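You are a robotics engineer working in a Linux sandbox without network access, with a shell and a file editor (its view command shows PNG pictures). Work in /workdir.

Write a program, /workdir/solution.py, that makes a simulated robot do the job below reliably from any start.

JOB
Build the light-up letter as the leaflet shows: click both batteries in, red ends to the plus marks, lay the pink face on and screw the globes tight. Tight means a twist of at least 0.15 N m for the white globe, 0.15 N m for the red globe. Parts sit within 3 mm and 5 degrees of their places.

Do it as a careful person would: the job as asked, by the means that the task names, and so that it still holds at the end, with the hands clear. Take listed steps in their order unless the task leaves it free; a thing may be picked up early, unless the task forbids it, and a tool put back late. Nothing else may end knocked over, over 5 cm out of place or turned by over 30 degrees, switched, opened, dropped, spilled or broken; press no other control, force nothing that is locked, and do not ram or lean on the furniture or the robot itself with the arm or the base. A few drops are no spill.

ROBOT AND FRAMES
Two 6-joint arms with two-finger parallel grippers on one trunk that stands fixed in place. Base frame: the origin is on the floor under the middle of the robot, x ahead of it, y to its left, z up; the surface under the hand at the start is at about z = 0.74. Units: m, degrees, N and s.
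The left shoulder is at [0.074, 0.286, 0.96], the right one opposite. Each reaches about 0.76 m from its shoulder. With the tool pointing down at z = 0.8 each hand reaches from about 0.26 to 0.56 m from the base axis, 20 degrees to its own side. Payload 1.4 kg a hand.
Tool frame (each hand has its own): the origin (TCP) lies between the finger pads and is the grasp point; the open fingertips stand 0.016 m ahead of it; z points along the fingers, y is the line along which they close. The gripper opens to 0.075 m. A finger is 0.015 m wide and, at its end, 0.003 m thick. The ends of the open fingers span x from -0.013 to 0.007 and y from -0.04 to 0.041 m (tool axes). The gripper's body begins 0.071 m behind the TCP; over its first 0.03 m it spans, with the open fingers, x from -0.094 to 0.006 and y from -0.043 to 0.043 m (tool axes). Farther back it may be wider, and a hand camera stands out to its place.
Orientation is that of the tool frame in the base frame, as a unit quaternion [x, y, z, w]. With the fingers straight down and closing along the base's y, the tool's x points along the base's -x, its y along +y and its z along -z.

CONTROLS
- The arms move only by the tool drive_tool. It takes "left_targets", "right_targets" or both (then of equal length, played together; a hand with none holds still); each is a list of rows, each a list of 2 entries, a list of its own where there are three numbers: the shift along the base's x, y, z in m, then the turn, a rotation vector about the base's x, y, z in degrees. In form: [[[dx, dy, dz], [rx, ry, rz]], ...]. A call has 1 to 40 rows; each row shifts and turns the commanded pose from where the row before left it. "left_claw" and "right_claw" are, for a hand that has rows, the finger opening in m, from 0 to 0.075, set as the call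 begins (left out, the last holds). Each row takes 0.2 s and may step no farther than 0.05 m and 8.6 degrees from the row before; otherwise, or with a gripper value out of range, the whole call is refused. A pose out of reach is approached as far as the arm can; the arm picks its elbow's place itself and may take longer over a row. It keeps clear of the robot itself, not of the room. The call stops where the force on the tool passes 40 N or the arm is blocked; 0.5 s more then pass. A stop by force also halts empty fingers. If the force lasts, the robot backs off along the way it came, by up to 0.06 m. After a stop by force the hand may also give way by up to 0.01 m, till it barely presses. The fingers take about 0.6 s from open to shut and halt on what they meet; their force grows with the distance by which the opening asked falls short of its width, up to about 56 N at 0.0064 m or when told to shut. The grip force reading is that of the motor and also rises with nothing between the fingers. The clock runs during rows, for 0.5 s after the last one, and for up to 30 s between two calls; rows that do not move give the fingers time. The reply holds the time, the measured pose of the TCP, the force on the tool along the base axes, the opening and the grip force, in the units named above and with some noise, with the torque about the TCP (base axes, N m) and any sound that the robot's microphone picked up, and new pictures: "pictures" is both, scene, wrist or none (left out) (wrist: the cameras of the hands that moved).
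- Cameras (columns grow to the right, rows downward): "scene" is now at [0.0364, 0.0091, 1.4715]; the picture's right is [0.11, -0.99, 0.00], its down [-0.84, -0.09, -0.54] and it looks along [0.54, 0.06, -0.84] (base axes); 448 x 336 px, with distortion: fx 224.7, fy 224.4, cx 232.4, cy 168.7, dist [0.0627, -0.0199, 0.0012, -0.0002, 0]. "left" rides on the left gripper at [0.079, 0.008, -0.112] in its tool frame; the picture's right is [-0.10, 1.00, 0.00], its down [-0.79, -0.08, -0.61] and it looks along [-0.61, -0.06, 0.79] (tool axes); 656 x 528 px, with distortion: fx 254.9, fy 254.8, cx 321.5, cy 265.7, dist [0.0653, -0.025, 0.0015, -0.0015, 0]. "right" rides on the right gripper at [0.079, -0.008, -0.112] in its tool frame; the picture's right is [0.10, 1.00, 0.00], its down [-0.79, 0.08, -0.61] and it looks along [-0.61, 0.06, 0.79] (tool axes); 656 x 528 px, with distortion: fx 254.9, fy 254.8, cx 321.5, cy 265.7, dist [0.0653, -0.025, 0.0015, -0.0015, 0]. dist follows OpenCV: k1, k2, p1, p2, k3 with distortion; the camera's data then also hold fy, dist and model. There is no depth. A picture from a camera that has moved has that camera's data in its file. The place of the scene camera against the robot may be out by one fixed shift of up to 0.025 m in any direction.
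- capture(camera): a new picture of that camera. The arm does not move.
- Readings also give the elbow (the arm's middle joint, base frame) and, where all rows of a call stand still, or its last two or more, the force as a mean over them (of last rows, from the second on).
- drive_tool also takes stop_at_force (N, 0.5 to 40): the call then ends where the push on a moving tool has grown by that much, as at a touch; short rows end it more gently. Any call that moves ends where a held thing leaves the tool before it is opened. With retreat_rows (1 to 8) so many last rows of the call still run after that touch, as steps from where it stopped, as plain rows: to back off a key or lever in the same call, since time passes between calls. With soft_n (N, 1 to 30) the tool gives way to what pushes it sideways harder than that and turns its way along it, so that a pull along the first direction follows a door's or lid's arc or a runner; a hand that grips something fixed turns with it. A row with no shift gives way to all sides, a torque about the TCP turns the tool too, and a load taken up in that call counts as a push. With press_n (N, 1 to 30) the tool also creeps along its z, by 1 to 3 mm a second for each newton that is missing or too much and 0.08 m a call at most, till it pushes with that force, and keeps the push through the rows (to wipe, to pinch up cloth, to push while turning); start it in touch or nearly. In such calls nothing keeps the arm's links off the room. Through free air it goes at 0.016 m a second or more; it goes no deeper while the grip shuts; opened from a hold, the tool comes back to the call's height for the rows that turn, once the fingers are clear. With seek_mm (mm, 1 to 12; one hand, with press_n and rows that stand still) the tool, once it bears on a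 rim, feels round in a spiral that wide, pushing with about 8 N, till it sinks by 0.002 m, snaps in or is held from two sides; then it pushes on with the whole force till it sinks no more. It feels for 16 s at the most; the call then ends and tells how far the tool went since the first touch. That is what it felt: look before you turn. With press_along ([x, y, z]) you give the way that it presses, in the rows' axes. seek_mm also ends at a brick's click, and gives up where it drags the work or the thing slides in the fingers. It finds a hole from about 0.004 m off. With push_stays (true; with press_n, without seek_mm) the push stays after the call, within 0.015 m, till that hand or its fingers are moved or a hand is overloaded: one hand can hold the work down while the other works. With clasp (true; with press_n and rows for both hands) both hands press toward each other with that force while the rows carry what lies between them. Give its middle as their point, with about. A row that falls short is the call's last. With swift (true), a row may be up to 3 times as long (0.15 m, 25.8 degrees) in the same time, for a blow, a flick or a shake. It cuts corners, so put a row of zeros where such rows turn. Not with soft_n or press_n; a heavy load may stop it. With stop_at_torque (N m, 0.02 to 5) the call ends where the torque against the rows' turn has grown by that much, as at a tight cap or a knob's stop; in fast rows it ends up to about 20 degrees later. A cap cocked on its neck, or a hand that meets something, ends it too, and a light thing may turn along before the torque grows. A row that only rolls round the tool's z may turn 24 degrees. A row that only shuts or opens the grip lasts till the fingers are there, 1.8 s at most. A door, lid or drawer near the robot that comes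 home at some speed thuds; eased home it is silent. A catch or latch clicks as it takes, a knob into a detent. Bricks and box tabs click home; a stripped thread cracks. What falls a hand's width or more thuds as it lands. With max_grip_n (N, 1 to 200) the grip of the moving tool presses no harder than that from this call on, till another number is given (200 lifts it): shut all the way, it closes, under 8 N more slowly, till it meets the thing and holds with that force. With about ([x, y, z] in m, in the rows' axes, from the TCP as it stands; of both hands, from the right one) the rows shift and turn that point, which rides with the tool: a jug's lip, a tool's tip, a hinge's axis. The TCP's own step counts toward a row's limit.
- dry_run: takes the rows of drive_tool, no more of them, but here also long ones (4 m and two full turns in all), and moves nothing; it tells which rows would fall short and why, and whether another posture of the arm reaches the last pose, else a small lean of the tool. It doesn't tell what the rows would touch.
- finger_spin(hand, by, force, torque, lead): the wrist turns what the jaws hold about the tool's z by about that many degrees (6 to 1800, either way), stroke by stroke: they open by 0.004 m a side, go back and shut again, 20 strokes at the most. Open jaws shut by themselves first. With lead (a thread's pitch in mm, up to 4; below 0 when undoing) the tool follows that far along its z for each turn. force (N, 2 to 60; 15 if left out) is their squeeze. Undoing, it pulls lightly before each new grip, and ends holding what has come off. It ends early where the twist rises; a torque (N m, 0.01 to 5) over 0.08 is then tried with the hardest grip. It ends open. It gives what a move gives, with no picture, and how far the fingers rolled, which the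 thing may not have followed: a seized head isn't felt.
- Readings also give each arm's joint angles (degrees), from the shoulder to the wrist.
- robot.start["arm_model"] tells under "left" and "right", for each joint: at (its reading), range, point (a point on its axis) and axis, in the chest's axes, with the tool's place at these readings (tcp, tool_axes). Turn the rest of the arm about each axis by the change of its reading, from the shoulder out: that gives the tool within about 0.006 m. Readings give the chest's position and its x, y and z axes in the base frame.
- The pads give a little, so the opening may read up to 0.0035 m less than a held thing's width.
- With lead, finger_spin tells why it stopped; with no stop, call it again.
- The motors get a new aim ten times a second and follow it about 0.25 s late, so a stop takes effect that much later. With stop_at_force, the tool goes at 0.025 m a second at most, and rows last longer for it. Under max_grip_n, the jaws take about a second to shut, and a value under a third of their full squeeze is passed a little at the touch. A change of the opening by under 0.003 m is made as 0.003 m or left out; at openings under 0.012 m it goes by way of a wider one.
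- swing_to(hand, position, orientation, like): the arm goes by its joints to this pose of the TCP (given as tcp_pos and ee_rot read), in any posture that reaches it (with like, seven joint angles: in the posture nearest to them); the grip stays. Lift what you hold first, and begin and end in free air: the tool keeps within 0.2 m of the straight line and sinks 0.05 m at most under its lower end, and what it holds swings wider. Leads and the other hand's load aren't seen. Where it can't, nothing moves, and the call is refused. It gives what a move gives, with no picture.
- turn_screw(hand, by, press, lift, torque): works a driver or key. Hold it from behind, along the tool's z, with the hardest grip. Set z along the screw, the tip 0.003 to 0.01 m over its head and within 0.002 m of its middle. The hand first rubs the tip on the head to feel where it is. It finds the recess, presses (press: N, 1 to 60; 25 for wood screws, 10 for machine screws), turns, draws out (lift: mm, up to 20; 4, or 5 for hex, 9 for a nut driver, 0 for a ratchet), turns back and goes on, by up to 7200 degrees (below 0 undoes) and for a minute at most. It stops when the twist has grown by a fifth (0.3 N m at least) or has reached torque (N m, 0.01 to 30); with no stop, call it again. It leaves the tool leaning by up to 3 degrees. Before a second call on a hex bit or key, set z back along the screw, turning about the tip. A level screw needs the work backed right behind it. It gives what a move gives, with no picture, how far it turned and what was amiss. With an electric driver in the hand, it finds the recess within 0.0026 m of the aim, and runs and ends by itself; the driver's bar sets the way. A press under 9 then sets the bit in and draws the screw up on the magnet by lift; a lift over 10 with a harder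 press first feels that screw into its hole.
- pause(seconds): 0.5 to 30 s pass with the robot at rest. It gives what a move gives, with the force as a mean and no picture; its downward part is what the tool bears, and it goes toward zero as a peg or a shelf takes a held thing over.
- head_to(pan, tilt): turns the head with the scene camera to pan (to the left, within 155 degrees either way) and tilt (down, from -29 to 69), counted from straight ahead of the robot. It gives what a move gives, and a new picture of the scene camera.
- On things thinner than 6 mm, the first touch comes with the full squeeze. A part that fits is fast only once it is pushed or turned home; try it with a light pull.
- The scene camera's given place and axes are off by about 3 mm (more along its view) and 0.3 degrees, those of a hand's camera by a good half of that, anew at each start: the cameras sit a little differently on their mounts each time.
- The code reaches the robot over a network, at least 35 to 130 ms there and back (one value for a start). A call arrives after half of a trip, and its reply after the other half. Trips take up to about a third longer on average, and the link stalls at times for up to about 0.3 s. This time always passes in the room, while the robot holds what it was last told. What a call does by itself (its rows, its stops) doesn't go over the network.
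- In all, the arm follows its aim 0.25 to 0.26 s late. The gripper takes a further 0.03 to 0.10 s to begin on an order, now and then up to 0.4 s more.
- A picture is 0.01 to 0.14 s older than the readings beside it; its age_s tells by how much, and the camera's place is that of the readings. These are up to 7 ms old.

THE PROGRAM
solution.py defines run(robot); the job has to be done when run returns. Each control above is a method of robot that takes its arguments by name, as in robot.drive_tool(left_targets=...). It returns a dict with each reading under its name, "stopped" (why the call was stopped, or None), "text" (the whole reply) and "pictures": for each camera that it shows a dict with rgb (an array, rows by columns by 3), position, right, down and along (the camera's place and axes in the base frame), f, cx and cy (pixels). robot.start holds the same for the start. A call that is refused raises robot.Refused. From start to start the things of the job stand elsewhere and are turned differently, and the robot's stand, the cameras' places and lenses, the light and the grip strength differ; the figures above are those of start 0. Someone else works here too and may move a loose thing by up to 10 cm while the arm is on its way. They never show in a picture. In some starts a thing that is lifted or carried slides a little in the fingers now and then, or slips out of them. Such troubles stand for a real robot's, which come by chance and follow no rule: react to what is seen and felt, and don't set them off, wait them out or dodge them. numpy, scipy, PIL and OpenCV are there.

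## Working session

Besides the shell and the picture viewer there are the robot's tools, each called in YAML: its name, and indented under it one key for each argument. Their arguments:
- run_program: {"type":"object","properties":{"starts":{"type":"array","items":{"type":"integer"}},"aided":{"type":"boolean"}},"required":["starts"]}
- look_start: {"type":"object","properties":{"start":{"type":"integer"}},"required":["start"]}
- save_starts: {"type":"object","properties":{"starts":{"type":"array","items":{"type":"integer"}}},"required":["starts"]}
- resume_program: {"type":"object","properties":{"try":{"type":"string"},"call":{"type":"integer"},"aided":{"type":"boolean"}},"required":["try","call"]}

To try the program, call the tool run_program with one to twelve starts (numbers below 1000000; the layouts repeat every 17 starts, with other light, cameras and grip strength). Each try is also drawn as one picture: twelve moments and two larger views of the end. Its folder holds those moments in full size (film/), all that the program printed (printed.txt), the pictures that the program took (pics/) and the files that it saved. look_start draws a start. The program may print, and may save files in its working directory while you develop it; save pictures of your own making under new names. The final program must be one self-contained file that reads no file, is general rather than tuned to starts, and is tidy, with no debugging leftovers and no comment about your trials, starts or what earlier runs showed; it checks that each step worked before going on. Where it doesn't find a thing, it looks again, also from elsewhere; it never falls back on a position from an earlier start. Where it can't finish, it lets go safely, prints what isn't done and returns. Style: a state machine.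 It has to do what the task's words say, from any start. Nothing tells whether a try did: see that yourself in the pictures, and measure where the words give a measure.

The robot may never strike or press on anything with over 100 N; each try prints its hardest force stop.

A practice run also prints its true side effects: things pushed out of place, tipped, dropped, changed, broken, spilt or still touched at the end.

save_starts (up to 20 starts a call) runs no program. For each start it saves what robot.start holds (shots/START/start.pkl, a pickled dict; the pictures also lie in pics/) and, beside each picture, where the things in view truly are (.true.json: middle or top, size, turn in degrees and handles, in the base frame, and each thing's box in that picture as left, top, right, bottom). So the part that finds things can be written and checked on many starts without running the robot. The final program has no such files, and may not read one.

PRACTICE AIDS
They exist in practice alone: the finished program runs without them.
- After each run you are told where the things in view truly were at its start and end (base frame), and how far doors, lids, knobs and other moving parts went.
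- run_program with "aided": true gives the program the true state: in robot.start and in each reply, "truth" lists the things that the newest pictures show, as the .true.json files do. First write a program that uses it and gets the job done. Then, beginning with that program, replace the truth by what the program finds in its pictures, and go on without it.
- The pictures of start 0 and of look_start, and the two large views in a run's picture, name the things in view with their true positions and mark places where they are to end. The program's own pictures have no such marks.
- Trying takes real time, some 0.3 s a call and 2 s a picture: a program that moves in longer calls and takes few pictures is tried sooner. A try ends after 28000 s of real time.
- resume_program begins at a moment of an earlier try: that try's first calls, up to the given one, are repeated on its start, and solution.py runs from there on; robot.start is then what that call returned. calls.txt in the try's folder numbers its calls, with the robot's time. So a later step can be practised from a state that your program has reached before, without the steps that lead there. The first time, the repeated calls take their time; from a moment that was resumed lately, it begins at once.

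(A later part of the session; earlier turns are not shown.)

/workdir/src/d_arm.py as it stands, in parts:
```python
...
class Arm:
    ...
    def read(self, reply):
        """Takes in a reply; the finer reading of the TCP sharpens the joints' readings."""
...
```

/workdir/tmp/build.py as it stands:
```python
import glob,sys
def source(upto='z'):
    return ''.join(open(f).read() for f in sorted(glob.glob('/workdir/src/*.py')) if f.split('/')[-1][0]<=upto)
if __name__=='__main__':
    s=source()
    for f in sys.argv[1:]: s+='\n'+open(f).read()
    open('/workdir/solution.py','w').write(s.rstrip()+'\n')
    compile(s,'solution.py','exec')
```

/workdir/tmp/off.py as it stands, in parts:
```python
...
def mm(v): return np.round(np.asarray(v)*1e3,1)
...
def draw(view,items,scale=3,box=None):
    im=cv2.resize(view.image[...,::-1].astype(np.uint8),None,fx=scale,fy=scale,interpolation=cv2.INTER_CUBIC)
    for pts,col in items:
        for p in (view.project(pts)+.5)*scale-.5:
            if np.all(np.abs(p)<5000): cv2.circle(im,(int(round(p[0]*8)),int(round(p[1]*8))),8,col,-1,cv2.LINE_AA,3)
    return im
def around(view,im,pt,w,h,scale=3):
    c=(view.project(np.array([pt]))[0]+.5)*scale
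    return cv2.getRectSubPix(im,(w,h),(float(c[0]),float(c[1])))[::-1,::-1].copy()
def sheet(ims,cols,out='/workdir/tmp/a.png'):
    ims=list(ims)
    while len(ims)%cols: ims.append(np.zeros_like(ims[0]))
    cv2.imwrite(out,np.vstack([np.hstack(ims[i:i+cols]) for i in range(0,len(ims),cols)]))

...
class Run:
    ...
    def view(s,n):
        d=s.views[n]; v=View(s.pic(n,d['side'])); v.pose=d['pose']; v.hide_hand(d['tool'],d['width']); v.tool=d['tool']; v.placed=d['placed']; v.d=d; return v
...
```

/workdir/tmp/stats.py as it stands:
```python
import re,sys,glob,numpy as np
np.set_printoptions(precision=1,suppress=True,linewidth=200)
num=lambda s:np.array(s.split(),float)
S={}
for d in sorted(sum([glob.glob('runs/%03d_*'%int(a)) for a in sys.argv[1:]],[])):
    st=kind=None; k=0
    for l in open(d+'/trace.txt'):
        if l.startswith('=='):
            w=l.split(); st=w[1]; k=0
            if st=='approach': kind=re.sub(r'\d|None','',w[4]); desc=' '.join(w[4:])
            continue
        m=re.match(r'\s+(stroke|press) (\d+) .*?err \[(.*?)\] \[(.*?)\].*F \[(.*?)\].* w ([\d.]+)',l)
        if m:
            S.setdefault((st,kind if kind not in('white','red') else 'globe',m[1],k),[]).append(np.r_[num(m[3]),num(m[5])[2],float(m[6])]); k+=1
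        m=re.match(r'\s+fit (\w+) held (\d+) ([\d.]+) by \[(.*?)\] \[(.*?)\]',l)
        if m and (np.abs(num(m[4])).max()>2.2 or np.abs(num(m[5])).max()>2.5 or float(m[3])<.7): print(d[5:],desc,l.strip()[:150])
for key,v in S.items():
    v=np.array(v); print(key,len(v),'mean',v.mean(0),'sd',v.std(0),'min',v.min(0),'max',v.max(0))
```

run_program:
  starts: [112,113,114,115,116,117,118,119,120,121,122,123]
  aided: true

```text
start 112: the program ran to its end; ended at 449 s after 271 calls; force stops 0; side effects: none; picture: runs/033_start112/film.png
truly, at the start (base frame, m): marquee letter face middle [0.396, 0.315, 0.763], turned 0.0 degrees; battery middle [0.312, -0.105, 0.76], turned 0.0 degrees; battery middle [0.312, -0.16, 0.76], turned 0.0 degrees; white globe middle [0.412, -0.105, 0.768], turned -90.0 degrees; red globe middle [0.412, -0.245, 0.768], turned -90.0 degrees; white globe middle [0.412, -0.175, 0.768], turned -90.0 degrees; red globe middle [0.482, -0.14, 0.768], turned -90.0 degrees; white globe middle [0.482, -0.21, 0.768], turned -90.0 degrees; marquee letter shell middle [0.396, 0.06, 0.773], turned 0.0 degrees; marquee letter work board middle [0.397, 0.06, 0.75], turned -90.0 degrees; marquee letter leaflet middle [0.72, 0.062, 0.873], turned -93.0 degrees
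truly, at the end (base frame, m): marquee letter face middle [0.395, 0.059, 0.788], turned 0.0 degrees; white globe middle [0.412, -0.105, 0.768], turned -90.0 degrees; red globe middle [0.412, -0.245, 0.768], turned -90.0 degrees; white globe middle [0.412, -0.175, 0.768], turned -90.0 degrees; red globe middle [0.482, -0.14, 0.768], turned -90.0 degrees; white globe middle [0.482, -0.21, 0.768], turned -90.0 degrees; marquee letter work board middle [0.397, 0.06, 0.75], turned -90.0 degrees; marquee letter shell middle [0.395, 0.059, 0.782], turned 0.0 degrees; lanyard peg middle [0.38, 0.777, 0.772], turned -90.0 degrees; lanyard peg middle [0.43, 0.777, 0.772], turned -90.0 degrees
Setback: the face does not lie on the rim
Setback: the face does not lie on the rim
Setback: a part cannot be pressed down
Setback: a part cannot be pressed down
Setback: the face does not lie on the rim
Setback: the face does not lie on the rim
Setback: the face does not lie on the rim
Setback: the face does not lie on the rim
Not done: 1 x face not built in, 3 x white globe not built in, 2 x red globe not built in
calls 271 pictures 69 time 449.1

start 113: the program ran to its end; ended at 318 s after 178 calls; force stops 0; side effects: none; picture: runs/033_start113/film.png
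truly, at the start (base frame, m): marquee letter face middle [0.346, 0.265, 0.763], turned 0.0 degrees; battery middle [0.262, -0.155, 0.76], turned 0.0 degrees; battery middle [0.262, -0.21, 0.76], turned 0.0 degrees; white globe middle [0.362, -0.155, 0.768], turned -90.0 degrees; red globe middle [0.362, -0.295, 0.768], turned -90.0 degrees; white globe middle [0.362, -0.225, 0.768], turned -90.0 degrees; red globe middle [0.432, -0.19, 0.768], turned -90.0 degrees; white globe middle [0.432, -0.26, 0.768], turned -90.0 degrees; marquee letter shell middle [0.346, 0.01, 0.773], turned 0.0 degrees; marquee letter work board middle [0.347, 0.01, 0.75], turned -90.0 degrees; marquee letter leaflet middle [0.679, 0.08, 0.873], turned -80.0 degrees
truly, at the end (base frame, m): marquee letter face middle [0.346, 0.011, 0.779], turned 0.0 degrees; white globe middle [0.454, -0.042, 0.808], turned -147.0 degrees; red globe middle [0.242, 0.011, 0.808], turned -96.0 degrees; white globe middle [0.294, -0.041, 0.808], turned -120.0 degrees; red globe middle [0.374, -0.041, 0.808], turned -130.0 degrees; white globe middle [0.295, 0.063, 0.808], turned -104.0 degrees; lanyard peg middle [0.33, 0.727, 0.772], turned -90.0 degrees; drying block middle [0.355, 0.752, 0.748], turned -90.0 degrees; marquee letter shell middle [0.346, 0.011, 0.773], turned 0.0 degrees
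Done.
calls 178 pictures 41 time 318.2

start 114: the program ran to its end; ended at 331 s after 181 calls; force stops 0; side effects: none; picture: runs/033_start114/film.png
truly, at the start (base frame, m): marquee letter face middle [0.446, 0.265, 0.763], turned 0.0 degrees; battery middle [0.362, -0.155, 0.76], turned 0.0 degrees; battery middle [0.362, -0.21, 0.76], turned 0.0 degrees; white globe middle [0.462, -0.155, 0.768], turned -90.0 degrees; red globe middle [0.462, -0.295, 0.768], turned -90.0 degrees; white globe middle [0.462, -0.225, 0.768], turned -90.0 degrees; red globe middle [0.532, -0.19, 0.768], turned -90.0 degrees; white globe middle [0.532, -0.26, 0.768], turned -90.0 degrees; marquee letter shell middle [0.446, 0.01, 0.773], turned 0.0 degrees; marquee letter work board middle [0.447, 0.01, 0.75], turned -90.0 degrees
truly, at the end (base frame, m): marquee letter face middle [0.445, 0.011, 0.779], turned 0.0 degrees; white globe middle [0.394, 0.063, 0.808], turned -126.0 degrees; red globe middle [0.342, 0.011, 0.808], turned -108.0 degrees; white globe middle [0.394, -0.041, 0.808], turned -127.0 degrees; red globe middle [0.474, -0.042, 0.808], turned -135.0 degrees; white globe middle [0.554, -0.042, 0.808], turned -103.0 degrees; lanyard peg middle [0.43, 0.727, 0.772], turned -90.0 degrees; drying block middle [0.455, 0.752, 0.748], turned -90.0 degrees
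Done.
calls 181 pictures 43 time 330.9

start 115: the program ran to its end; ended at 338 s after 180 calls; force stops 0; side effects: none; picture: runs/033_start115/film.png
truly, at the start (base frame, m): marquee letter face middle [0.396, 0.365, 0.763], turned 0.0 degrees; battery middle [0.312, -0.055, 0.76], turned 0.0 degrees; battery middle [0.312, -0.11, 0.76], turned 0.0 degrees; white globe middle [0.412, -0.055, 0.768], turned -90.0 degrees; red globe middle [0.412, -0.195, 0.768], turned -90.0 degrees; white globe middle [0.412, -0.125, 0.768], turned -90.0 degrees; red globe middle [0.482, -0.09, 0.768], turned -90.0 degrees; white globe middle [0.482, -0.16, 0.768], turned -90.0 degrees; marquee letter shell middle [0.396, 0.11, 0.773], turned 0.0 degrees; marquee letter work board middle [0.397, 0.11, 0.75], turned -90.0 degrees
truly, at the end (base frame, m): marquee letter face middle [0.395, 0.11, 0.779], turned -1.0 degrees; white globe middle [0.345, 0.163, 0.808], turned -136.0 degrees; red globe middle [0.292, 0.111, 0.808], turned -109.0 degrees; white globe middle [0.504, 0.057, 0.808], turned -133.0 degrees; red globe middle [0.424, 0.058, 0.808], turned -137.0 degrees; white globe middle [0.344, 0.059, 0.808], turned -119.0 degrees; marquee letter work board middle [0.397, 0.11, 0.75], turned -90.0 degrees; marquee letter shell middle [0.395, 0.11, 0.773], turned -1.0 degrees
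Done.
calls 180 pictures 41 time 338.0

start 116: the program ran to its end; ended at 379 s after 208 calls; force stops 0; side effects: none; picture: runs/033_start116/film.png
truly, at the start (base frame, m): marquee letter face middle [0.496, 0.365, 0.763], turned 0.0 degrees; battery middle [0.412, -0.055, 0.76], turned 0.0 degrees; battery middle [0.412, -0.11, 0.76], turned 0.0 degrees; white globe middle [0.512, -0.055, 0.768], turned -90.0 degrees; red globe middle [0.512, -0.195, 0.768], turned -90.0 degrees; white globe middle [0.512, -0.125, 0.768], turned -90.0 degrees; red globe middle [0.582, -0.09, 0.768], turned -90.0 degrees; white globe middle [0.582, -0.16, 0.768], turned -90.0 degrees; marquee letter shell middle [0.496, 0.11, 0.773], turned 0.0 degrees; marquee letter work board middle [0.497, 0.11, 0.75], turned -90.0 degrees
truly, at the end (base frame, m): marquee letter face middle [0.495, 0.109, 0.779], turned 0.0 degrees; white globe middle [0.667, -0.051, 0.756], turned 18.0 degrees; red globe middle [0.392, 0.109, 0.808], turned -116.0 degrees; white globe middle [0.445, 0.057, 0.808], turned -123.0 degrees; red globe middle [0.525, 0.058, 0.808], turned -119.0 degrees; white globe middle [0.444, 0.161, 0.808], turned -85.0 degrees; marquee letter work board middle [0.497, 0.11, 0.75], turned -90.0 degrees; marquee letter shell middle [0.495, 0.11, 0.773], turned 0.0 degrees
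Setback: the battery does not come up
Done.
calls 208 pictures 48 time 378.5

start 117: the program ran to its end; ended at 361 s after 188 calls; force stops 0; side effects: none; picture: runs/033_start117/film.png
truly, at the start (base frame, m): marquee letter face middle [0.496, 0.415, 0.763], turned 0.0 degrees; battery middle [0.412, -0.005, 0.76], turned 0.0 degrees; battery middle [0.412, -0.06, 0.76], turned 0.0 degrees; white globe middle [0.512, -0.005, 0.768], turned -90.0 degrees; red globe middle [0.512, -0.145, 0.768], turned -90.0 degrees; white globe middle [0.512, -0.075, 0.768], turned -90.0 degrees; red globe middle [0.582, -0.04, 0.768], turned -90.0 degrees; white globe middle [0.582, -0.11, 0.768], turned -90.0 degrees; marquee letter shell middle [0.496, 0.16, 0.773], turned 0.0 degrees; marquee letter work board middle [0.497, 0.16, 0.75], turned -90.0 degrees
truly, at the end (base frame, m): marquee letter face middle [0.495, 0.158, 0.779], turned 0.0 degrees; white globe middle [0.444, 0.211, 0.808], turned -132.0 degrees; red globe middle [0.392, 0.159, 0.808], turned -110.0 degrees; white globe middle [0.604, 0.107, 0.808], turned -119.0 degrees; red globe middle [0.524, 0.107, 0.808], turned -114.0 degrees; white globe middle [0.444, 0.107, 0.808], turned -122.0 degrees; marquee letter work board middle [0.497, 0.16, 0.75], turned -90.0 degrees; marquee letter shell middle [0.496, 0.159, 0.773], turned 0.0 degrees
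Done.
calls 188 pictures 43 time 360.8

start 118: the program ran to its end; ended at 342 s after 182 calls; force stops 0; side effects: none; picture: runs/033_start118/film.png
truly, at the start (base frame, m): marquee letter face middle [0.396, 0.215, 0.763], turned 0.0 degrees; battery middle [0.312, -0.205, 0.76], turned 0.0 degrees; battery middle [0.312, -0.26, 0.76], turned 0.0 degrees; white globe middle [0.412, -0.205, 0.768], turned -90.0 degrees; red globe middle [0.412, -0.345, 0.768], turned -90.0 degrees; white globe middle [0.412, -0.275, 0.768], turned -90.0 degrees; red globe middle [0.482, -0.24, 0.768], turned -90.0 degrees; white globe middle [0.482, -0.31, 0.768], turned -90.0 degrees; marquee letter shell middle [0.396, -0.04, 0.773], turned 0.0 degrees; marquee letter work board middle [0.397, -0.04, 0.75], turned -90.0 degrees; marquee letter leaflet middle [0.7, 0.031, 0.873], turned -92.0 degrees
truly, at the end (base frame, m): marquee letter face middle [0.396, -0.038, 0.779], turned 0.0 degrees; white globe middle [0.504, -0.091, 0.808], turned -144.0 degrees; red globe middle [0.424, -0.091, 0.808], turned -117.0 degrees; white globe middle [0.344, -0.091, 0.808], turned -123.0 degrees; red globe middle [0.292, -0.039, 0.808], turned -116.0 degrees; white globe middle [0.345, 0.013, 0.808], turned -106.0 degrees; lanyard peg middle [0.38, 0.677, 0.772], turned -90.0 degrees; lanyard peg middle [0.43, 0.677, 0.772], turned -90.0 degrees; drying block middle [0.405, 0.702, 0.748], turned -90.0 degrees; marquee letter shell middle [0.396, -0.039, 0.773], turned 0.0 degrees; marquee letter work board middle [0.397, -0.04, 0.75], turned -90.0 degrees
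Done.
calls 182 pictures 42 time 342.0

start 119: the program ran to its end; ended at 316 s after 177 calls; force stops 0; side effects: none; picture: runs/033_start119/film.png
truly, at the start (base frame, m): marquee letter face middle [0.496, 0.265, 0.763], turned 0.0 degrees; battery middle [0.412, -0.155, 0.76], turned 0.0 degrees; battery middle [0.412, -0.21, 0.76], turned 0.0 degrees; white globe middle [0.512, -0.155, 0.768], turned -90.0 degrees; red globe middle [0.512, -0.295, 0.768], turned -90.0 degrees; white globe middle [0.512, -0.225, 0.768], turned -90.0 degrees; red globe middle [0.582, -0.19, 0.768], turned -90.0 degrees; white globe middle [0.582, -0.26, 0.768], turned -90.0 degrees; marquee letter shell middle [0.496, 0.01, 0.773], turned 0.0 degrees; marquee letter work board middle [0.497, 0.01, 0.75], turned -90.0 degrees
truly, at the end (base frame, m): marquee letter face middle [0.495, 0.009, 0.779], turned 0.0 degrees; white globe middle [0.604, -0.043, 0.808], turned -108.0 degrees; red globe middle [0.392, 0.008, 0.808], turned -111.0 degrees; white globe middle [0.444, -0.043, 0.808], turned -129.0 degrees; red globe middle [0.524, -0.043, 0.808], turned -137.0 degrees; white globe middle [0.444, 0.061, 0.808], turned -115.0 degrees; lanyard peg middle [0.48, 0.727, 0.772], turned -90.0 degrees
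Done.
calls 177 pictures 41 time 315.6

start 120: the program ran to its end; ended at 358 s after 194 calls; force stops 0; side effects: none; picture: runs/033_start120/film.png
truly, at the start (base frame, m): marquee letter face middle [0.546, 0.215, 0.763], turned 0.0 degrees; battery middle [0.462, -0.205, 0.76], turned 0.0 degrees; battery middle [0.462, -0.26, 0.76], turned 0.0 degrees; white globe middle [0.562, -0.205, 0.768], turned -90.0 degrees; red globe middle [0.562, -0.345, 0.768], turned -90.0 degrees; white globe middle [0.562, -0.275, 0.768], turned -90.0 degrees; red globe middle [0.632, -0.24, 0.768], turned -90.0 degrees; white globe middle [0.632, -0.31, 0.768], turned -90.0 degrees; marquee letter shell middle [0.546, -0.04, 0.773], turned 0.0 degrees; marquee letter work board middle [0.547, -0.04, 0.75], turned -90.0 degrees
truly, at the end (base frame, m): marquee letter face middle [0.547, -0.042, 0.779], turned 0.0 degrees; white globe middle [0.495, 0.011, 0.808], turned -130.0 degrees; red globe middle [0.443, -0.041, 0.808], turned -114.0 degrees; white globe middle [0.495, -0.093, 0.808], turned -132.0 degrees; red globe middle [0.575, -0.093, 0.808], turned -135.0 degrees; white globe middle [0.655, -0.093, 0.808], turned -111.0 degrees; marquee letter shell middle [0.546, -0.041, 0.773], turned 0.0 degrees
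Done.
calls 194 pictures 44 time 358.4

start 121: the program ran to its end; ended at 347 s after 183 calls; force stops 0; side effects: none; picture: runs/033_start121/film.png
truly, at the start (base frame, m): marquee letter face middle [0.496, 0.365, 0.763], turned 0.0 degrees; battery middle [0.412, -0.055, 0.76], turned 0.0 degrees; battery middle [0.412, -0.11, 0.76], turned 0.0 degrees; white globe middle [0.512, -0.055, 0.768], turned -90.0 degrees; red globe middle [0.512, -0.195, 0.768], turned -90.0 degrees; white globe middle [0.512, -0.125, 0.768], turned -90.0 degrees; red globe middle [0.582, -0.09, 0.768], turned -90.0 degrees; white globe middle [0.582, -0.16, 0.768], turned -90.0 degrees; marquee letter shell middle [0.496, 0.11, 0.773], turned 0.0 degrees; marquee letter work board middle [0.497, 0.11, 0.75], turned -90.0 degrees
truly, at the end (base frame, m): marquee letter face middle [0.496, 0.111, 0.779], turned 0.0 degrees; white globe middle [0.444, 0.162, 0.808], turned -135.0 degrees; red globe middle [0.393, 0.11, 0.808], turned -115.0 degrees; white globe middle [0.605, 0.059, 0.808], turned -117.0 degrees; red globe middle [0.525, 0.059, 0.808], turned -114.0 degrees; white globe middle [0.445, 0.058, 0.808], turned -126.0 degrees; marquee letter work board middle [0.497, 0.11, 0.75], turned -90.0 degrees; marquee letter shell middle [0.496, 0.111, 0.773], turned 0.0 degrees
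Done.
calls 183 pictures 42 time 347.1

start 122: the program ran to its end; ended at 330 s after 183 calls; force stops 0; side effects: none; picture: runs/033_start122/film.png
truly, at the start (base frame, m): marquee letter face middle [0.446, 0.215, 0.763], turned 0.0 degrees; battery middle [0.362, -0.205, 0.76], turned 0.0 degrees; battery middle [0.362, -0.26, 0.76], turned 0.0 degrees; white globe middle [0.462, -0.205, 0.768], turned -90.0 degrees; red globe middle [0.462, -0.345, 0.768], turned -90.0 degrees; white globe middle [0.462, -0.275, 0.768], turned -90.0 degrees; red globe middle [0.532, -0.24, 0.768], turned -90.0 degrees; white globe middle [0.532, -0.31, 0.768], turned -90.0 degrees; marquee letter shell middle [0.446, -0.04, 0.773], turned 0.0 degrees; marquee letter work board middle [0.447, -0.04, 0.75], turned -90.0 degrees
truly, at the end (base frame, m): marquee letter face middle [0.445, -0.041, 0.779], turned 0.0 degrees; white globe middle [0.554, -0.093, 0.808], turned -145.0 degrees; red globe middle [0.474, -0.093, 0.809], turned -120.0 degrees; white globe middle [0.394, 0.011, 0.808], turned -114.0 degrees; red globe middle [0.342, -0.04, 0.808], turned -119.0 degrees; white globe middle [0.394, -0.093, 0.808], turned -120.0 degrees; lanyard peg middle [0.43, 0.677, 0.772], turned -90.0 degrees; lanyard peg middle [0.48, 0.677, 0.772], turned -90.0 degrees; drying block middle [0.455, 0.702, 0.748], turned -90.0 degrees; marquee letter shell middle [0.445, -0.041, 0.773], turned 0.0 degrees; marquee letter work board middle [0.447, -0.04, 0.75], turned -90.0 degrees
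Done.
calls 183 pictures 42 time 329.6

start 123: the program ran to its end; ended at 346 s after 188 calls; force stops 0; side effects: none; picture: runs/033_start123/film.png
truly, at the start (base frame, m): marquee letter face middle [0.496, 0.265, 0.763], turned 0.0 degrees; battery middle [0.412, -0.155, 0.76], turned 0.0 degrees; battery middle [0.412, -0.21, 0.76], turned 0.0 degrees; white globe middle [0.512, -0.155, 0.768], turned -90.0 degrees; red globe middle [0.512, -0.295, 0.768], turned -90.0 degrees; white globe middle [0.512, -0.225, 0.768], turned -90.0 degrees; red globe middle [0.582, -0.19, 0.768], turned -90.0 degrees; white globe middle [0.582, -0.26, 0.768], turned -90.0 degrees; marquee letter shell middle [0.496, 0.01, 0.773], turned 0.0 degrees; marquee letter work board middle [0.497, 0.01, 0.75], turned -90.0 degrees
truly, at the end (base frame, m): marquee letter face middle [0.495, 0.009, 0.779], turned 0.0 degrees; white globe middle [0.445, 0.062, 0.808], turned -129.0 degrees; red globe middle [0.392, 0.01, 0.808], turned -113.0 degrees; white globe middle [0.444, -0.042, 0.808], turned -131.0 degrees; red globe middle [0.524, -0.043, 0.808], turned -137.0 degrees; white globe middle [0.604, -0.043, 0.808], turned -112.0 degrees; lanyard peg middle [0.48, 0.727, 0.772], turned -90.0 degrees
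Done.
calls 188 pictures 44 time 346.2
```

```bash
cd /workdir; awk '/^== approach.*face/{f=1} f{print}' runs/033_start112/trace.txt | cut -c1-190 | head -75
```

```text
== approach 55 t=99.6 face0 left lean 10 b -1 cost 0.7
   look 58 L 226 0.95 [-0.4 -1.4 1.2] [-0.3 -0.0 0.1]
     fit face  230 0.99 by [-2.2 0.6 2.3] [0.1 -0.4 0.5] at [0.0 255.1 10.9] [0.2 -0.1 -0.0] true [-0.0 255.0 10.0] yaw 0.0 tilt 0
     fit white  11 0.28 by [1.1 -4.4 0.1] [0.0 0.0 0.0] at [58.1 -25.4 21.1]  true [67.5 -165.0 21.0] yaw -90.0 tilt 0
     fit white  1 0.02 by [2.8 0.6 0.0] [0.0 0.0 0.0] at [-24.2 369.6 21.0]  true [67.5 -165.0 21.0] yaw -90.0 tilt 0
== pick 58 t=106.9 
    settle 59 (1) err [-0.6 0.7 -0.8] [0.1 -0.1 0.2]  F [ 0.1  0.9 -0.6] Mz 0.03 w 75.0 g 0 
   look 60 L 118 0.86 [-0.2 0.3 -0.1] [-0.1 -0.0 -0.1]
     fit face  233 0.98 by [-0.3 0.2 0.0] [0.0 -0.1 0.1] at [-0.3 255.3 10.9] [0.2 -0.2 0.0] true [-0.0 255.0 10.0] yaw 0.0 tilt 0
    descend 62 (2) err [-0.3 1.3 0.6] [-0.1 -0.0 0.2]  F [-2.5 -0.3  0.7] Mz 0.05 w 75.0 g 0 
    work_fingers 63 (1) tcp [25.6 203.6 22.7] b 0  F [ 0.62 -0.01  0.61] Mz 0.0 w 53.4 g 51 
    lift 64 (1) tcp [24.2 203.5 39.3] b 0 load [-1.8 255.2 27.8] F [ 0.   0.1 -2.8] Mz -0.02 w 53.4 g 51 trail 1.3
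== carry 64 t=116.8 
   look 67 L 9 1.00 [-0.2 0.5 0.0] [0.0 0.0 0.0]
   look 67 B 29 0.88 [-0.6 0.8 -0.1] [0.2 -0.0 -0.2]
     fit face held 147 0.82 by [-0.1 0.3 -0.1] [0.0 0.0 -0.0] at [0.6 1.3 80.7] [-0.4 0.1 -0.3] true [1.0 2.0 80.0] yaw 0.0 tilt 0
    settle 69 (2) err [-0.1 0.1 -1.9] [-0.1 0.1 -0.0] load [-0.1 0.1 55.7] F [-0.9  1.3 -1.1] Mz 0.01 w 53.4 g 51 
   look 70 L 9 0.75 [-0.3 0.0 -0.1] [0.0 0.0 0.0]
   look 70 B 24 0.77 [-0.6 0.2 -0.1] [0.1 -0.0 -0.2]
     fit face held 156 0.87 by [0.0 -0.0 0.0] [-0.0 0.0 0.1] at [-0.5 0.2 55.7] [0.0 0.1 -0.2] true [1.0 1.0 54.0] yaw 0.0 tilt 0
== lay_on 70 t=127.4 
    press 71 (1) err [-0.0 0.1 4.0] [-0.1 -0.0 -0.1] load [0.1 0.1 31.5] F [-1.   1.4  4.8] Mz 0.01 w 53.4 g 51 
    work_fingers 73 (1) tcp [26.4 -52.6 45.5] b -0 load [0.6 -0.4 33.3] F [-1.63  1.48  0.04] Mz -0.02 w 68.3 g 0 
    lift 74 (1) tcp [27.2 -53.2 82.0] b -0  F [-0.1 -0.1 -0.9] Mz 0.01 w 68.3 g 0 trail -1.6
== check_face 74 t=134.1 
   look 75 L 5 0.50 [-0.0 0.3 0.0] [0.0 0.0 -0.0]
   look 75 B 23 0.72 [-0.3 0.4 -0.1] [0.0 0.0 -0.1]
     fit face  182 0.88 by [0.3 0.4 -4.6] [-0.0 0.0 -0.2] at [0.1 -0.5 27.8] [-0.3 -0.1 -0.4] true [1.0 0.0 26.0] yaw 0.0 tilt 0
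   look 78 L 32 0.89 [-0.4 -3.6 0.5] [-0.2 0.1 0.1]
   look 78 B 59 0.89 [1.4 -4.3 -0.3] [0.0 -0.1 0.2]
    settle 80 (2) err [0.6 -0.1 1.3] [-0.0 -0.2 -0.1]  F [ 0.4 -0.7  0. ] Mz -0.01 w 0.0 g 37 
    press 81 (1) err [0.5 -0.5 -0.6] [-0.2 -0.4 -0.1]  F [ 5.3 -3.1  8.1] Mz -0.05 w 0.0 g 36 
    lift 83 (1) tcp [119.6 -54.1 80.7] b -36  F [-0.6 -0.1 -0.4] Mz -0.01 w 0.0 g 36 trail 1.1
    work_fingers 84 (1) tcp [119.8 -54.0 81.0] b -36  F [-1.99  1.55 -0.86] Mz -0.02 w 34.0 g 0 
   look 85 L 29 0.74 [-0.1 -1.0 0.2] [-0.0 -0.0 0.2]
   look 85 B 45 0.75 [0.6 -1.2 -0.1] [0.0 -0.1 0.2]
     fit face  61 0.94 by [2.7 -3.8 -0.1] [0.1 0.9 -0.2] at [2.8 -4.3 27.6] [-0.1 0.9 -0.6] true [1.0 0.0 26.0] yaw 0.0 tilt 0
!!  Setback('the face does not lie on the rim')
== recover 85 t=150.8 
    work_fingers 86 (1) tcp [121.3 -54.8 82.3] b -35  F [ 3.44 -2.43 -0.08] Mz -0.04 w 46.0 g 0 
    lift 87 (1) tcp [121.0 -54.2 93.0] b -35  F [ 0.   0.6 -1.8] Mz 0.0 w 46.0 g 0 trail 1.0
   look 89 L 32 0.82 [0.0 -0.2 0.0] [-0.0 -0.0 0.0]
   look 89 B 53 0.84 [0.3 -0.5 -0.4] [0.1 -0.0 0.0]
== choose 89 t=154.6 
== make_plan 89 t=154.6 
== approach 89 t=154.6 face0 right lean 9 b -1 cost 1.9
   look 92 L 49 0.92 [0.4 -1.3 -0.4] [-0.1 -0.0 -0.5]
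   look 92 B 74 0.94 [0.4 -1.4 -0.2] [-0.1 -0.0 -0.5]
     fit face  191 0.95 by [-0.8 2.4 -2.1] [0.1 -1.0 0.6] at [2.0 -1.9 25.6] [-0.1 -0.1 0.0] true [1.0 0.0 26.0] yaw 0.0 tilt 0
== pick 92 t=164.1 
    settle 94 (2) err [0.2 0.9 -0.4] [0.1 0.1 0.1]  F [ 0.9  0.9 -0.2] Mz 0.01 w 74.7 g 0 
   look 95 L 5 0.56 [-1.2 -0.7 -0.2] [-0.1 0.1 0.0]
   look 95 B 21 0.81 [-1.1 -0.8 0.3] [-0.1 -0.0 0.1]
     fit face  191 0.89 by [-0.9 -0.8 0.4] [0.3 -0.1 -0.1] at [1.1 -2.7 25.9] [0.3 -0.2 -0.1] true [1.0 0.0 26.0] yaw 0.0 tilt 0
    descend 97 (2) err [-0.5 -0.1 -0.5] [0.2 -0.2 0.1]  F [-3.4 -2.8  0.2] Mz -0.1 w 74.7 g 0 
    work_fingers 98 (1) tcp [26.6 -54.3 37.6] b 0  F [-2.72 -2.98  0.93] Mz -0.03 w 53.6 g 51 
    lift 99 (1) tcp [26.7 -56.0 45.5] b 0 load [1.2 -4.4 33.7] F [ 0.2  1.1 -5.8] Mz -0.02 w 53.6 g 50 trail 10.1
== carry 99 t=175.7 
   look 102 L 1 0.08 [0.2 0.0 0.1] [0.0 -0.0 -0.0]
   look 102 B 23 0.68 [0.1 0.2 -0.1] [0.0 0.0 -0.1]
     fit face held 128 0.75 by [-0.6 0.3 0.6] [-0.4 -0.1 0.2] at [-5.4 -6.6 71.7] [-1.7 1.3 0.2] true [1.0 0.0 26.0] yaw 0.0 tilt 3
    settle 105 (3) err [-2.3 -2.2 -3.7] [-0.5 0.4 -0.1] load [-2.2 -2.2 53.6] F [-1.4 -0.9 -3.2] Mz 0.05 w 53.6 g 51 
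   look 106 L 4 0.31 [-0.0 1.0 0.2] [0.0 -0.0 -0.0]
   look 106 B 18 0.60 [0.0 0.2 0.1] [-0.0 0.0 0.1]
     fit face held 138 0.79 by [0.0 0.1 -0.5] [0.1 0.2 -0.1] at [-2.2 -2.1 53.0] [-0.4 0.5 -0.2] true [1.0 0.0 26.0] yaw 0.0 tilt 1
    settle 109 (3) err [-1.0 -0.0 0.1] [-0.2 0.1 0.1] load [-1.1 -0.1 57.6] F [ 2.4  1.3 -2.6] Mz 0.0 w 53.6 g 51 
   look 110 L 10 0.43 [0.5 0.6 -0.1] [0.0 -0.0 -0.0]
   look 110 B 27 0.68 [0.6 0.6 -0.1] [-0.0 -0.0 0.1]
     fit face held 132 0.76 by [0.0 -0.0 -0.0] [0.0 -0.0 0.0] at [-0.1 -0.1 57.2] [-0.2 0.1 0.3] true [1.0 0.0 26.0] yaw 0.0 tilt 1
== lay_on 110 t=195.1 
    press 111 (1) err [1.0 1.3 4.7] [0.2 -0.3 0.1] load [0.9 1.3 32.3] F [-0.1 -0.4  2.6] Mz -0.02 w 53.6 g 51 
    work_fingers 113 (1) tcp [27.7 -49.5 45.7] b 0 load [1.7 2.5 34.2] F [ 0.08  0.05 -1.17] Mz 0.02 w 67.6 g 0 
    lift 114 (1) tcp [32.0 -45.0 88.3] b 0  F [ 0.5  0.  -1.7] Mz -0.01 w 67.6 g 0 trail -7.5
== check_face 114 t=201.9 
   look 115 L 5 0.29 [0.6 -1.5 -0.5] [-0.1 0.0 0.0]
```

```bash
cd /workdir; awk '/^== approach.*cell/{n++} n<=3&&n>0{print}' runs/033_start116/trace.txt | grep -v "look" | cut -c1-170 | grep -B12 -A6 '!!' | head -40; echo ......; awk '/^== approach.*white0/{f=1} f{print} f&&/^== choose/{exit}' runs/033_start116/trace.txt | cut -c1-170
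```

```text
     fit cell  51 0.85 by [-0.5 -0.7 -1.1] [-0.0 -0.6 1.1] at [120.0 -51.8 14.6] [-0.1 -0.8 1.0] true [120.5 -52.0 15.0] yaw 0.0 tilt 2
== choose 34 t=69.2 
== make_plan 34 t=69.2 
== approach 34 t=69.2 cell1 left lean 10 b 0 cost 1.7
     fit cell  73 0.96 by [-0.3 -0.3 0.3] [-0.0 -0.3 -0.4] at [-33.3 -165.9 11.9] [-0.0 0.4 -0.1] true [-32.5 -165.0 11.0] yaw 0.0 tilt 0
== pick 37 t=73.4 
    settle 38 (1) err [-0.5 -0.0 -0.9] [-0.0 -0.1 -0.1]  F [-5.9  6.4  0.6] Mz 0.06 w 34.0 g 0 
     fit cell  85 0.94 by [0.3 0.0 -0.8] [-0.0 -0.0 -0.1] at [-33.0 -165.8 11.0] [-0.0 0.3 -0.2] true [-32.5 -165.0 11.0] yaw 0.0 tilt 0
    descend 41 (2) err [0.3 0.6 -1.0] [0.1 0.2 0.2]  F [ 1.7 -3.   0.2] Mz 0.01 w 34.0 g 0 
    work_fingers 42 (1) tcp [-35.5 -165.5 20.6] b -0  F [-0.37  0.1  -0.2 ] Mz 0.1 w 13.9 g 58 
    lift 43 (1) tcp [-36.1 -164.3 21.5] b -0 load [-33.7 -164.3 12.0] F [-0.5  0.7 -6.5] Mz -0.03 w 13.9 g 59 trail 17.0
    work_fingers 45 (1) tcp [-36.0 -164.5 20.0] b -0 load [-33.6 -164.5 10.5] F [ 2.83 -2.95 -0.15] Mz 0.01 w 23.8 g 0 
!!  Setback('the battery does not come up')
== recover 45 t=84.3 
    work_fingers 46 (1) tcp [-36.4 -164.0 19.7] b -0  F [-1.38  1.44  0.01] Mz -0.02 w 35.6 g 0 
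    lift 47 (1) tcp [-36.1 -164.5 58.5] b -0  F [ 0.1  0.7 -1.1] Mz 0.02 w 35.6 g 0 trail 1.2
     fit cell  73 0.96 by [0.0 -0.5 0.3] [-0.0 -0.3 0.1] at [-33.0 -165.8 11.1] [-0.0 0.1 -0.1] true [-32.5 -165.0 11.0] yaw 0.0 tilt 0
== choose 49 t=89.6 
== make_plan 49 t=89.6 
......
== approach 92 t=162.2 white0 left lean 30 b -39 cost 2.5
   look 95 L 63 0.94 [-1.2 1.1 -0.5] [0.1 0.1 0.1]
   look 95 B 93 0.99 [1.7 1.4 -0.5] [0.0 -0.1 -0.0]
     fit white  51 0.85 by [-0.0 0.3 0.0] [0.0 0.0 0.0] at [67.5 -165.6 21.0]  true [67.5 -166.0 21.0] yaw -90.0 tilt 0
     fit white  21 0.42 by [-0.2 -0.4 -0.1] [0.0 0.0 0.0] at [197.8 -96.4 20.9]  true [67.5 -166.0 21.0] yaw -90.0 tilt 0
== pick 95 t=166.6 
    settle 97 (2) err [0.6 -0.6 2.0] [-0.1 -0.0 -0.2]  F [ 0.   0.  -0.7] Mz -0.01 w 55.1 g 0 
   look 98 L 28 0.57 [-0.3 -0.5 -0.2] [-0.0 0.0 -0.1]
   look 98 B 60 0.94 [-0.2 -0.6 -0.1] [-0.0 0.0 -0.0]
     fit white  60 1.00 by [0.0 0.4 0.0] [0.0 0.0 0.0] at [67.6 -165.2 21.0]  true [67.5 -166.0 21.0] yaw -90.0 tilt 0
    descend 100 (2) err [-1.7 0.8 -1.0] [0.3 0.4 -0.0]  F [-0.5  1.2  0.7] Mz -0.01 w 55.1 g 0 
    work_fingers 101 (1) tcp [67.0 -164.9 23.4] b -39  F [ 0.36 -0.48  0.66] Mz 0.02 w 31.7 g 59 
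    lift 102 (1) tcp [67.1 -165.2 40.6] b -39 load [67.6 -165.5 38.2] F [ 4.2 -3.3 -1.3] Mz 0.01 w 31.7 g 58 trail 0.8
== carry 102 t=179.0 
   look 105 L 59 0.94 [-3.9 -0.8 0.7] [-0.1 0.1 -0.1]
   look 105 B 87 1.00 [-0.5 -0.6 1.3] [0.0 -0.0 -0.2]
     fit white held 29 0.78 by [-4.3 -0.3 -5.9] [0.0 0.0 0.0] at [155.3 -54.9 90.4]  true [160.5 -55.0 96.0] yaw -58.0 tilt 1
    settle 106 (1) err [0.1 0.4 -0.1] [0.0 -0.0 0.1] load [160.2 -51.6 77.4] F [ 1.  -0.5 -0.2] Mz -0.01 w 31.7 g 59 
   look 107 L 57 1.00 [-0.0 0.8 0.1] [0.0 -0.0 0.1]
   look 107 B 82 1.00 [-0.1 0.8 0.1] [0.0 0.0 0.1]
     fit white held 19 0.47 by [-0.8 0.3 -1.7] [0.0 0.0 0.0] at [159.2 -50.3 75.6]  true [165.5 -51.0 83.0] yaw -57.0 tilt 0
    settle 110 (3) err [-0.2 0.2 0.6] [-0.0 0.1 0.1] load [159.8 -51.8 78.1] F [ 1.5 -0.8  0.2] Mz 0.02 w 31.7 g 59 
   look 111 L 58 1.00 [-0.2 -0.5 0.0] [-0.0 0.0 -0.1]
   look 111 B 83 1.00 [-0.4 -0.4 0.1] [0.0 0.0 -0.1]
     fit white held 14 0.35 by [-0.9 0.1 -1.6] [0.0 0.0 0.0] at [158.5 -52.4 76.6]  true [165.5 -53.0 84.0] yaw -58.0 tilt 0
    settle 114 (3) err [0.5 -0.7 2.2] [0.0 -0.2 0.1] load [160.6 -52.7 79.7] F [-1.8  0.5 -0.5] Mz -0.03 w 31.7 g 59 
   look 115 L 57 0.98 [0.2 0.1 0.2] [-0.0 -0.0 0.0]
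   look 115 B 83 0.99 [0.2 0.1 0.2] [0.0 -0.0 -0.0]
     fit white held 18 0.49 by [0.2 -0.4 0.7] [0.0 0.0 0.0] at [160.9 -53.1 80.6]  true [166.5 -53.0 85.0] yaw -58.0 tilt 1
== start_thread 115 t=203.5 
    press 116 (1) err [-1.3 -0.4 -0.1] [0.1 0.2 0.1] load [158.7 -52.3 62.4] F [ 1.9 -0.8  4.5] Mz -0.01 w 31.7 g 59 
    press 117 (1) err [-1.1 0.5 -0.6] [0.1 0.3 0.4] load [158.9 -51.5 61.9] F [-10.3   3.7   4. ] Mz 0.1 w 31.7 g 59 
    work_fingers 119 (1) tcp [163.0 -54.9 69.9] b -51 load [160.1 -52.5 61.7] F [ 2.31 -1.02  0.01] Mz 0.02 w 45.9 g 0 
    lift 121 (1) tcp [157.9 -50.5 91.4] b -25  F [-2.   0.7 -0.3] Mz 0.0 w 45.9 g 0 trail -1.5
== choose 121 t=214.1 
```

```bash
cd /workdir; python3 tmp/stats.py 33 | cut -c1-170; sed -i 's/(stroke|press)/(descend|press)/' tmp/stats.py;  python3 tmp/stats.py 33 | grep descend | cut -c1-220; grep -h -A3 "descend" runs/033*/trace.txt | grep -E "lift.*w 1[34]\." | sed 's/.*load/load/' | cut -c1-100 | awk '{print $(NF-4),$NF}' | tr '\n' ';'
cd tmp; cat > t42.py <<'E'
exec(open('off.py').read())
R=Run('33_116'); ims=[]
for n,pt in ((39,[-.033,-.165,.011]),(105,[.16,-.055,.096]),(107,[.165,-.051,.083])):
    v=R.view(n); im=draw(v,[],4); ims.append(around(v,im,pt,560,560,4))
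sheet(ims,3)
E
python3 t42.py
```

```text
033_start113 cell1 right lean 0 b -0 cost 2.2 fit cell held 42 1.00 by [1.0 0.1 -2.8] [0.0 0.5 -0.0] at [45.2 -52.3 82.7] [0.6 -9.5 0.1] true [45.5 -53.0 83.0] yaw 0.0 ti
033_start116 face0 left lean 10 b 0 cost 0.6 fit face held 156 0.88 by [0.3 -0.1 -4.9] [-0.2 -0.0 0.1] at [0.9 0.1 77.8] [-0.2 -0.2 -0.6] true [1.0 0.0 78.0] yaw -1.0 til
033_start116 white0 left lean 30 b -39 cost 2.5 fit white held 29 0.78 by [-4.3 -0.3 -5.9] [0.0 0.0 0.0] at [155.3 -54.9 90.4]  true [160.5 -55.0 96.0] yaw -58.0 tilt 1
033_start116 white0 left lean 30 b -39 cost 2.5 fit white held 19 0.47 by [-0.8 0.3 -1.7] [0.0 0.0 0.0] at [159.2 -50.3 75.6]  true [165.5 -51.0 83.0] yaw -57.0 tilt 0
033_start116 white0 left lean 30 b -39 cost 2.5 fit white held 14 0.35 by [-0.9 0.1 -1.6] [0.0 0.0 0.0] at [158.5 -52.4 76.6]  true [165.5 -53.0 84.0] yaw -58.0 tilt 0
033_start116 white0 left lean 30 b -39 cost 2.5 fit white held 18 0.49 by [0.2 -0.4 0.7] [0.0 0.0 0.0] at [160.9 -53.1 80.6]  true [166.5 -53.0 85.0] yaw -58.0 tilt 1
033_start121 red1 right lean 30 b 23 cost 2.1 fit red held 21 0.68 by [0.0 0.0 -0.3] [0.0 0.0 0.0] at [79.4 -51.4 75.9]  true [81.5 -50.0 76.0] yaw -53.0 tilt 0
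033_start122 red3 right lean 10 b 7 cost 0.4 fit red held 21 0.68 by [0.2 0.2 -0.4] [0.0 0.0 0.0] at [-51.8 0.4 77.8]  true [-51.5 2.0 77.0] yaw -33.0 tilt 1
('click_in', 'cell', 'press', 0) 24 mean [-0.1 -0.4 -5.1  9.  13. ] sd [1.2 1.  0.9 0.8 0.1] min [-2.6 -2.4 -6.5  7.5 12.8] max [ 1.7  1.4 -3.5 10.2 13.1]
('lay_on', 'face', 'press', 0) 17 mean [-0.4  0.1  2.5  3.7 53.4] sd [0.7 0.8 1.5 0.7 0.2] min [-1.8 -1.5 -1.7  2.1 53.1] max [ 1.   1.6  5.1  4.8 53.6]
('check_face', 'face', 'press', 0) 4 mean [ 2.3 -1.3  0.4  8.4  0. ] sd [1.7 0.7 2.7 1.1 0. ] min [ 0.5 -2.3 -3.4  7.1  0. ] max [ 4.4 -0.5  3.7 10.1  0. ]
('start_thread', 'globe', 'press', 0) 55 mean [-0.9 -0.8 -1.5  3.7 32.2] sd [0.8 0.9 0.8 1.  0.2] min [-2.8 -3.1 -3.5  0.2 31.7] max [ 1.2  1.6  0.3  5.6 32.5]
('start_thread', 'globe', 'press', 1) 55 mean [-1.1  0.  -2.2  3.9 32.2] sd [1.2 1.1 1.2 1.  0.2] min [-5.  -2.2 -7.4  2.  31.7] max [ 2.6  2.7 -0.4  6.1 32.5]
('pick', 'cell', 'descend', 0) 25 mean [-0.7  0.2 -0.7  0.7 34. ] sd [0.7 0.9 0.8 0.8 0.4] min [-2.2 -1.4 -3.4 -1.  33.6] max [ 0.7  2.3  0.5  2.1 35.6]
('pick', 'face', 'descend', 0) 17 mean [-0.5 -0.  -0.5  0.3 74.9] sd [0.7 0.5 0.9 0.9 0.2] min [-2.1 -0.9 -1.9 -2.2 74.5] max [ 0.7  1.3  1.   1.6 75.1]
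('pick', 'globe', 'descend', 0) 55 mean [-0.9 -0.1 -0.9  0.6 55.2] sd [0.9 0.6 1.1 0.7 0.2] min [-3.1 -1.6 -3.5 -1.  54.6] max [ 0.3  1.2  1.6  2.2 55.5]
13.1 1.4;13.1 -0.5;13.3 -0.4;13.0 0.0;13.1 1.9;13.1 -0.5;13.9 17.0;13.0 -0.5;13.0 -0.0;13.0 1.3;13.0 1.2;13.0 1.3;13.0 3.2;13.0 0.6;13.1 -0.4;
```

View /workdir/tmp/a.png

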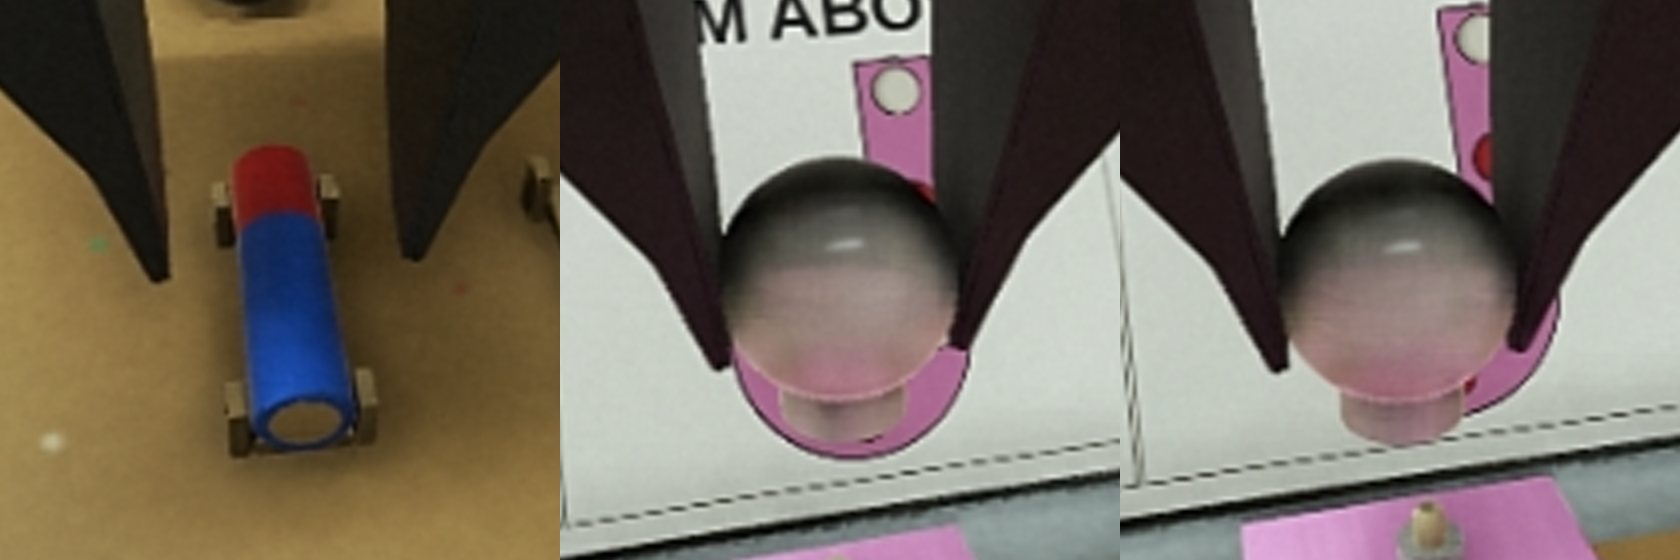

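```bash
cd /workdir; for d in runs/033_*; do awk '/^== check_face/{f=1} f&&/fit face/{print; exit}' $d/trace.txt | sed 's/by .* at/at/' | cut -c1-100; done; cd tmp; cat > t43.py <<'E'
exec(open('off.py').read())
import re
for B in ('32','33'):
  D=[]
  for d in sorted(glob.glob('/workdir/runs/0%s_*'%B)):
    R=Run(B+'_'+d.split('start')[1]); L=R.log
    for i in range(3,len(L)):
        name,kw,r,n=L[i]
        for s in('left','right'):
            if kw.get(s+'_claw')==0 and kw.get('max_grip_n')==200:
                p=[np.array(L[j][2][s+'_tcp_pos']) for j in(i-2,i-1,i)]
                D.append(np.r_[mm(p[1]-p[0]),mm(p[2]-p[1]),r[s+'_width']*1e3])
                if d.endswith('116') and r[s+'_width']<.02: print(n,D[-1],L[i-1][1])
  D=np.array(D)
  for lo,hi in((10,20),(25,40),(50,60)):
    x=D[(D[:,6]>lo)&(D[:,6]<hi)]; print(B,lo,len(x),x.mean(0).round(1),x.std(0).round(1),x.min(0).round(1))
E
python3 t43.py
```

```text
     fit face  182 0.88 at [0.1 -0.5 27.8] [-0.3 -0.1 -0.4] true [1.0 0.0 26.0] yaw 0.0 tilt 0
     fit face  190 0.92 at [0.1 0.3 26.4] [-0.1 -0.1 -0.0] true [-0.0 1.0 26.0] yaw 0.0 tilt 0
     fit face  185 0.89 at [-0.0 0.2 26.8] [-0.1 -0.1 -0.0] true [-0.0 0.0 26.0] yaw 0.0 tilt 0
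     fit face  186 0.89 at [-0.5 0.2 26.8] [-0.0 -0.2 -0.3] true [-0.0 1.0 26.0] yaw 0.0 tilt 0
     fit face  195 0.92 at [-1.3 -0.3 26.5] [0.2 -0.4 -0.1] true [-1.0 0.0 26.0] yaw 0.0 tilt 0
     fit face  190 0.92 at [0.1 0.1 26.4] [0.1 -0.2 -0.1] true [-0.0 1.0 26.0] yaw 0.0 tilt 0
     fit face  185 0.89 at [-0.0 0.4 26.3] [-0.1 -0.1 -0.1] true [-0.0 0.0 26.0] yaw 0.0 tilt 0
     fit face  189 0.93 at [0.0 -0.3 26.5] [-0.1 -0.2 0.1] true [-0.0 0.0 26.0] yaw 0.0 tilt 0
     fit face  177 0.94 at [0.7 -1.9 27.1] [0.0 -0.1 -0.2] true [-0.0 -1.0 26.0] yaw 0.0 tilt 0
     fit face  194 0.93 at [-0.2 0.5 26.2] [0.1 -0.2 -0.1] true [-1.0 0.0 26.0] yaw 0.0 tilt 0
     fit face  186 0.93 at [0.8 -0.4 25.9] [0.1 -0.2 -0.3] true [-0.0 0.0 26.0] yaw 0.0 tilt 0
     fit face  187 0.93 at [-0.3 0.2 26.5] [0.0 -0.2 -0.2] true [-0.0 0.0 26.0] yaw 0.0 tilt 0
32 10 24 [ -0.4   0.4 -12.5   0.    0.4  -0.5  13. ] [1.1 0.6 1.4 0.5 0.6 0.7 0.2] [ -2.8  -1.4 -15.4  -1.1  -1.1  -1.9  12.8]
32 25 60 [ -0.8   0.1 -29.8  -0.1   0.1  -1.   32.2] [1.2 1.  1.5 0.6 0.5 0.9 0.2] [ -4.2  -2.3 -33.7  -2.4  -0.9  -5.8  31.7]
32 50 13 [ -0.5   0.1 -11.2   0.1   0.1  -0.4  53.2] [1.  0.6 2.  0.5 0.5 0.4 0.1] [ -1.8  -0.7 -13.6  -0.6  -1.1  -1.1  52.9]
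22 [-0.9 -2.7 -0.2 -0.2 -0.1 -0.3 12.9] {'left_targets': [[[0.0002, -0.0023, -0.0003], [-0.33, -0.19, -0.13]]]}
42 [-0.9  1.4 -6.4 -0.3 -0.3 -2.  13.9] {'left_targets': [[[-0.0013, 0.0009, -0.0053], [0.37, 0.3, -0.08]]]}
56 [-2.3  2.6 -7.2  1.1 -2.2 -0.4 12.9] {'left_targets': [[[-0.0014, 0.0014, -0.0062], [0.35, 0.05, 0.24]]]}
33 10 25 [-0.9  0.4 -4.2  0.  -0.3 -0.3 13. ] [1.1 1.2 1.8 0.7 1.1 0.9 0.2] [-4.1 -2.7 -7.3 -2.  -3.  -2.  12.8]
33 25 55 [-0.6  0.  -4.3  0.3 -0.  -0.4 32.2] [1.  0.8 1.6 0.8 0.5 0.8 0.2] [-3.7 -1.6 -8.6 -1.4 -1.5 -2.7 31.7]
33 50 17 [-1.   0.2 -4.3  0.   0.2 -0.4 53.4] [1.2 0.9 1.6 0.5 0.7 0.5 0.2] [-3.6 -2.  -6.5 -1.  -1.  -1.4 53.2]
```

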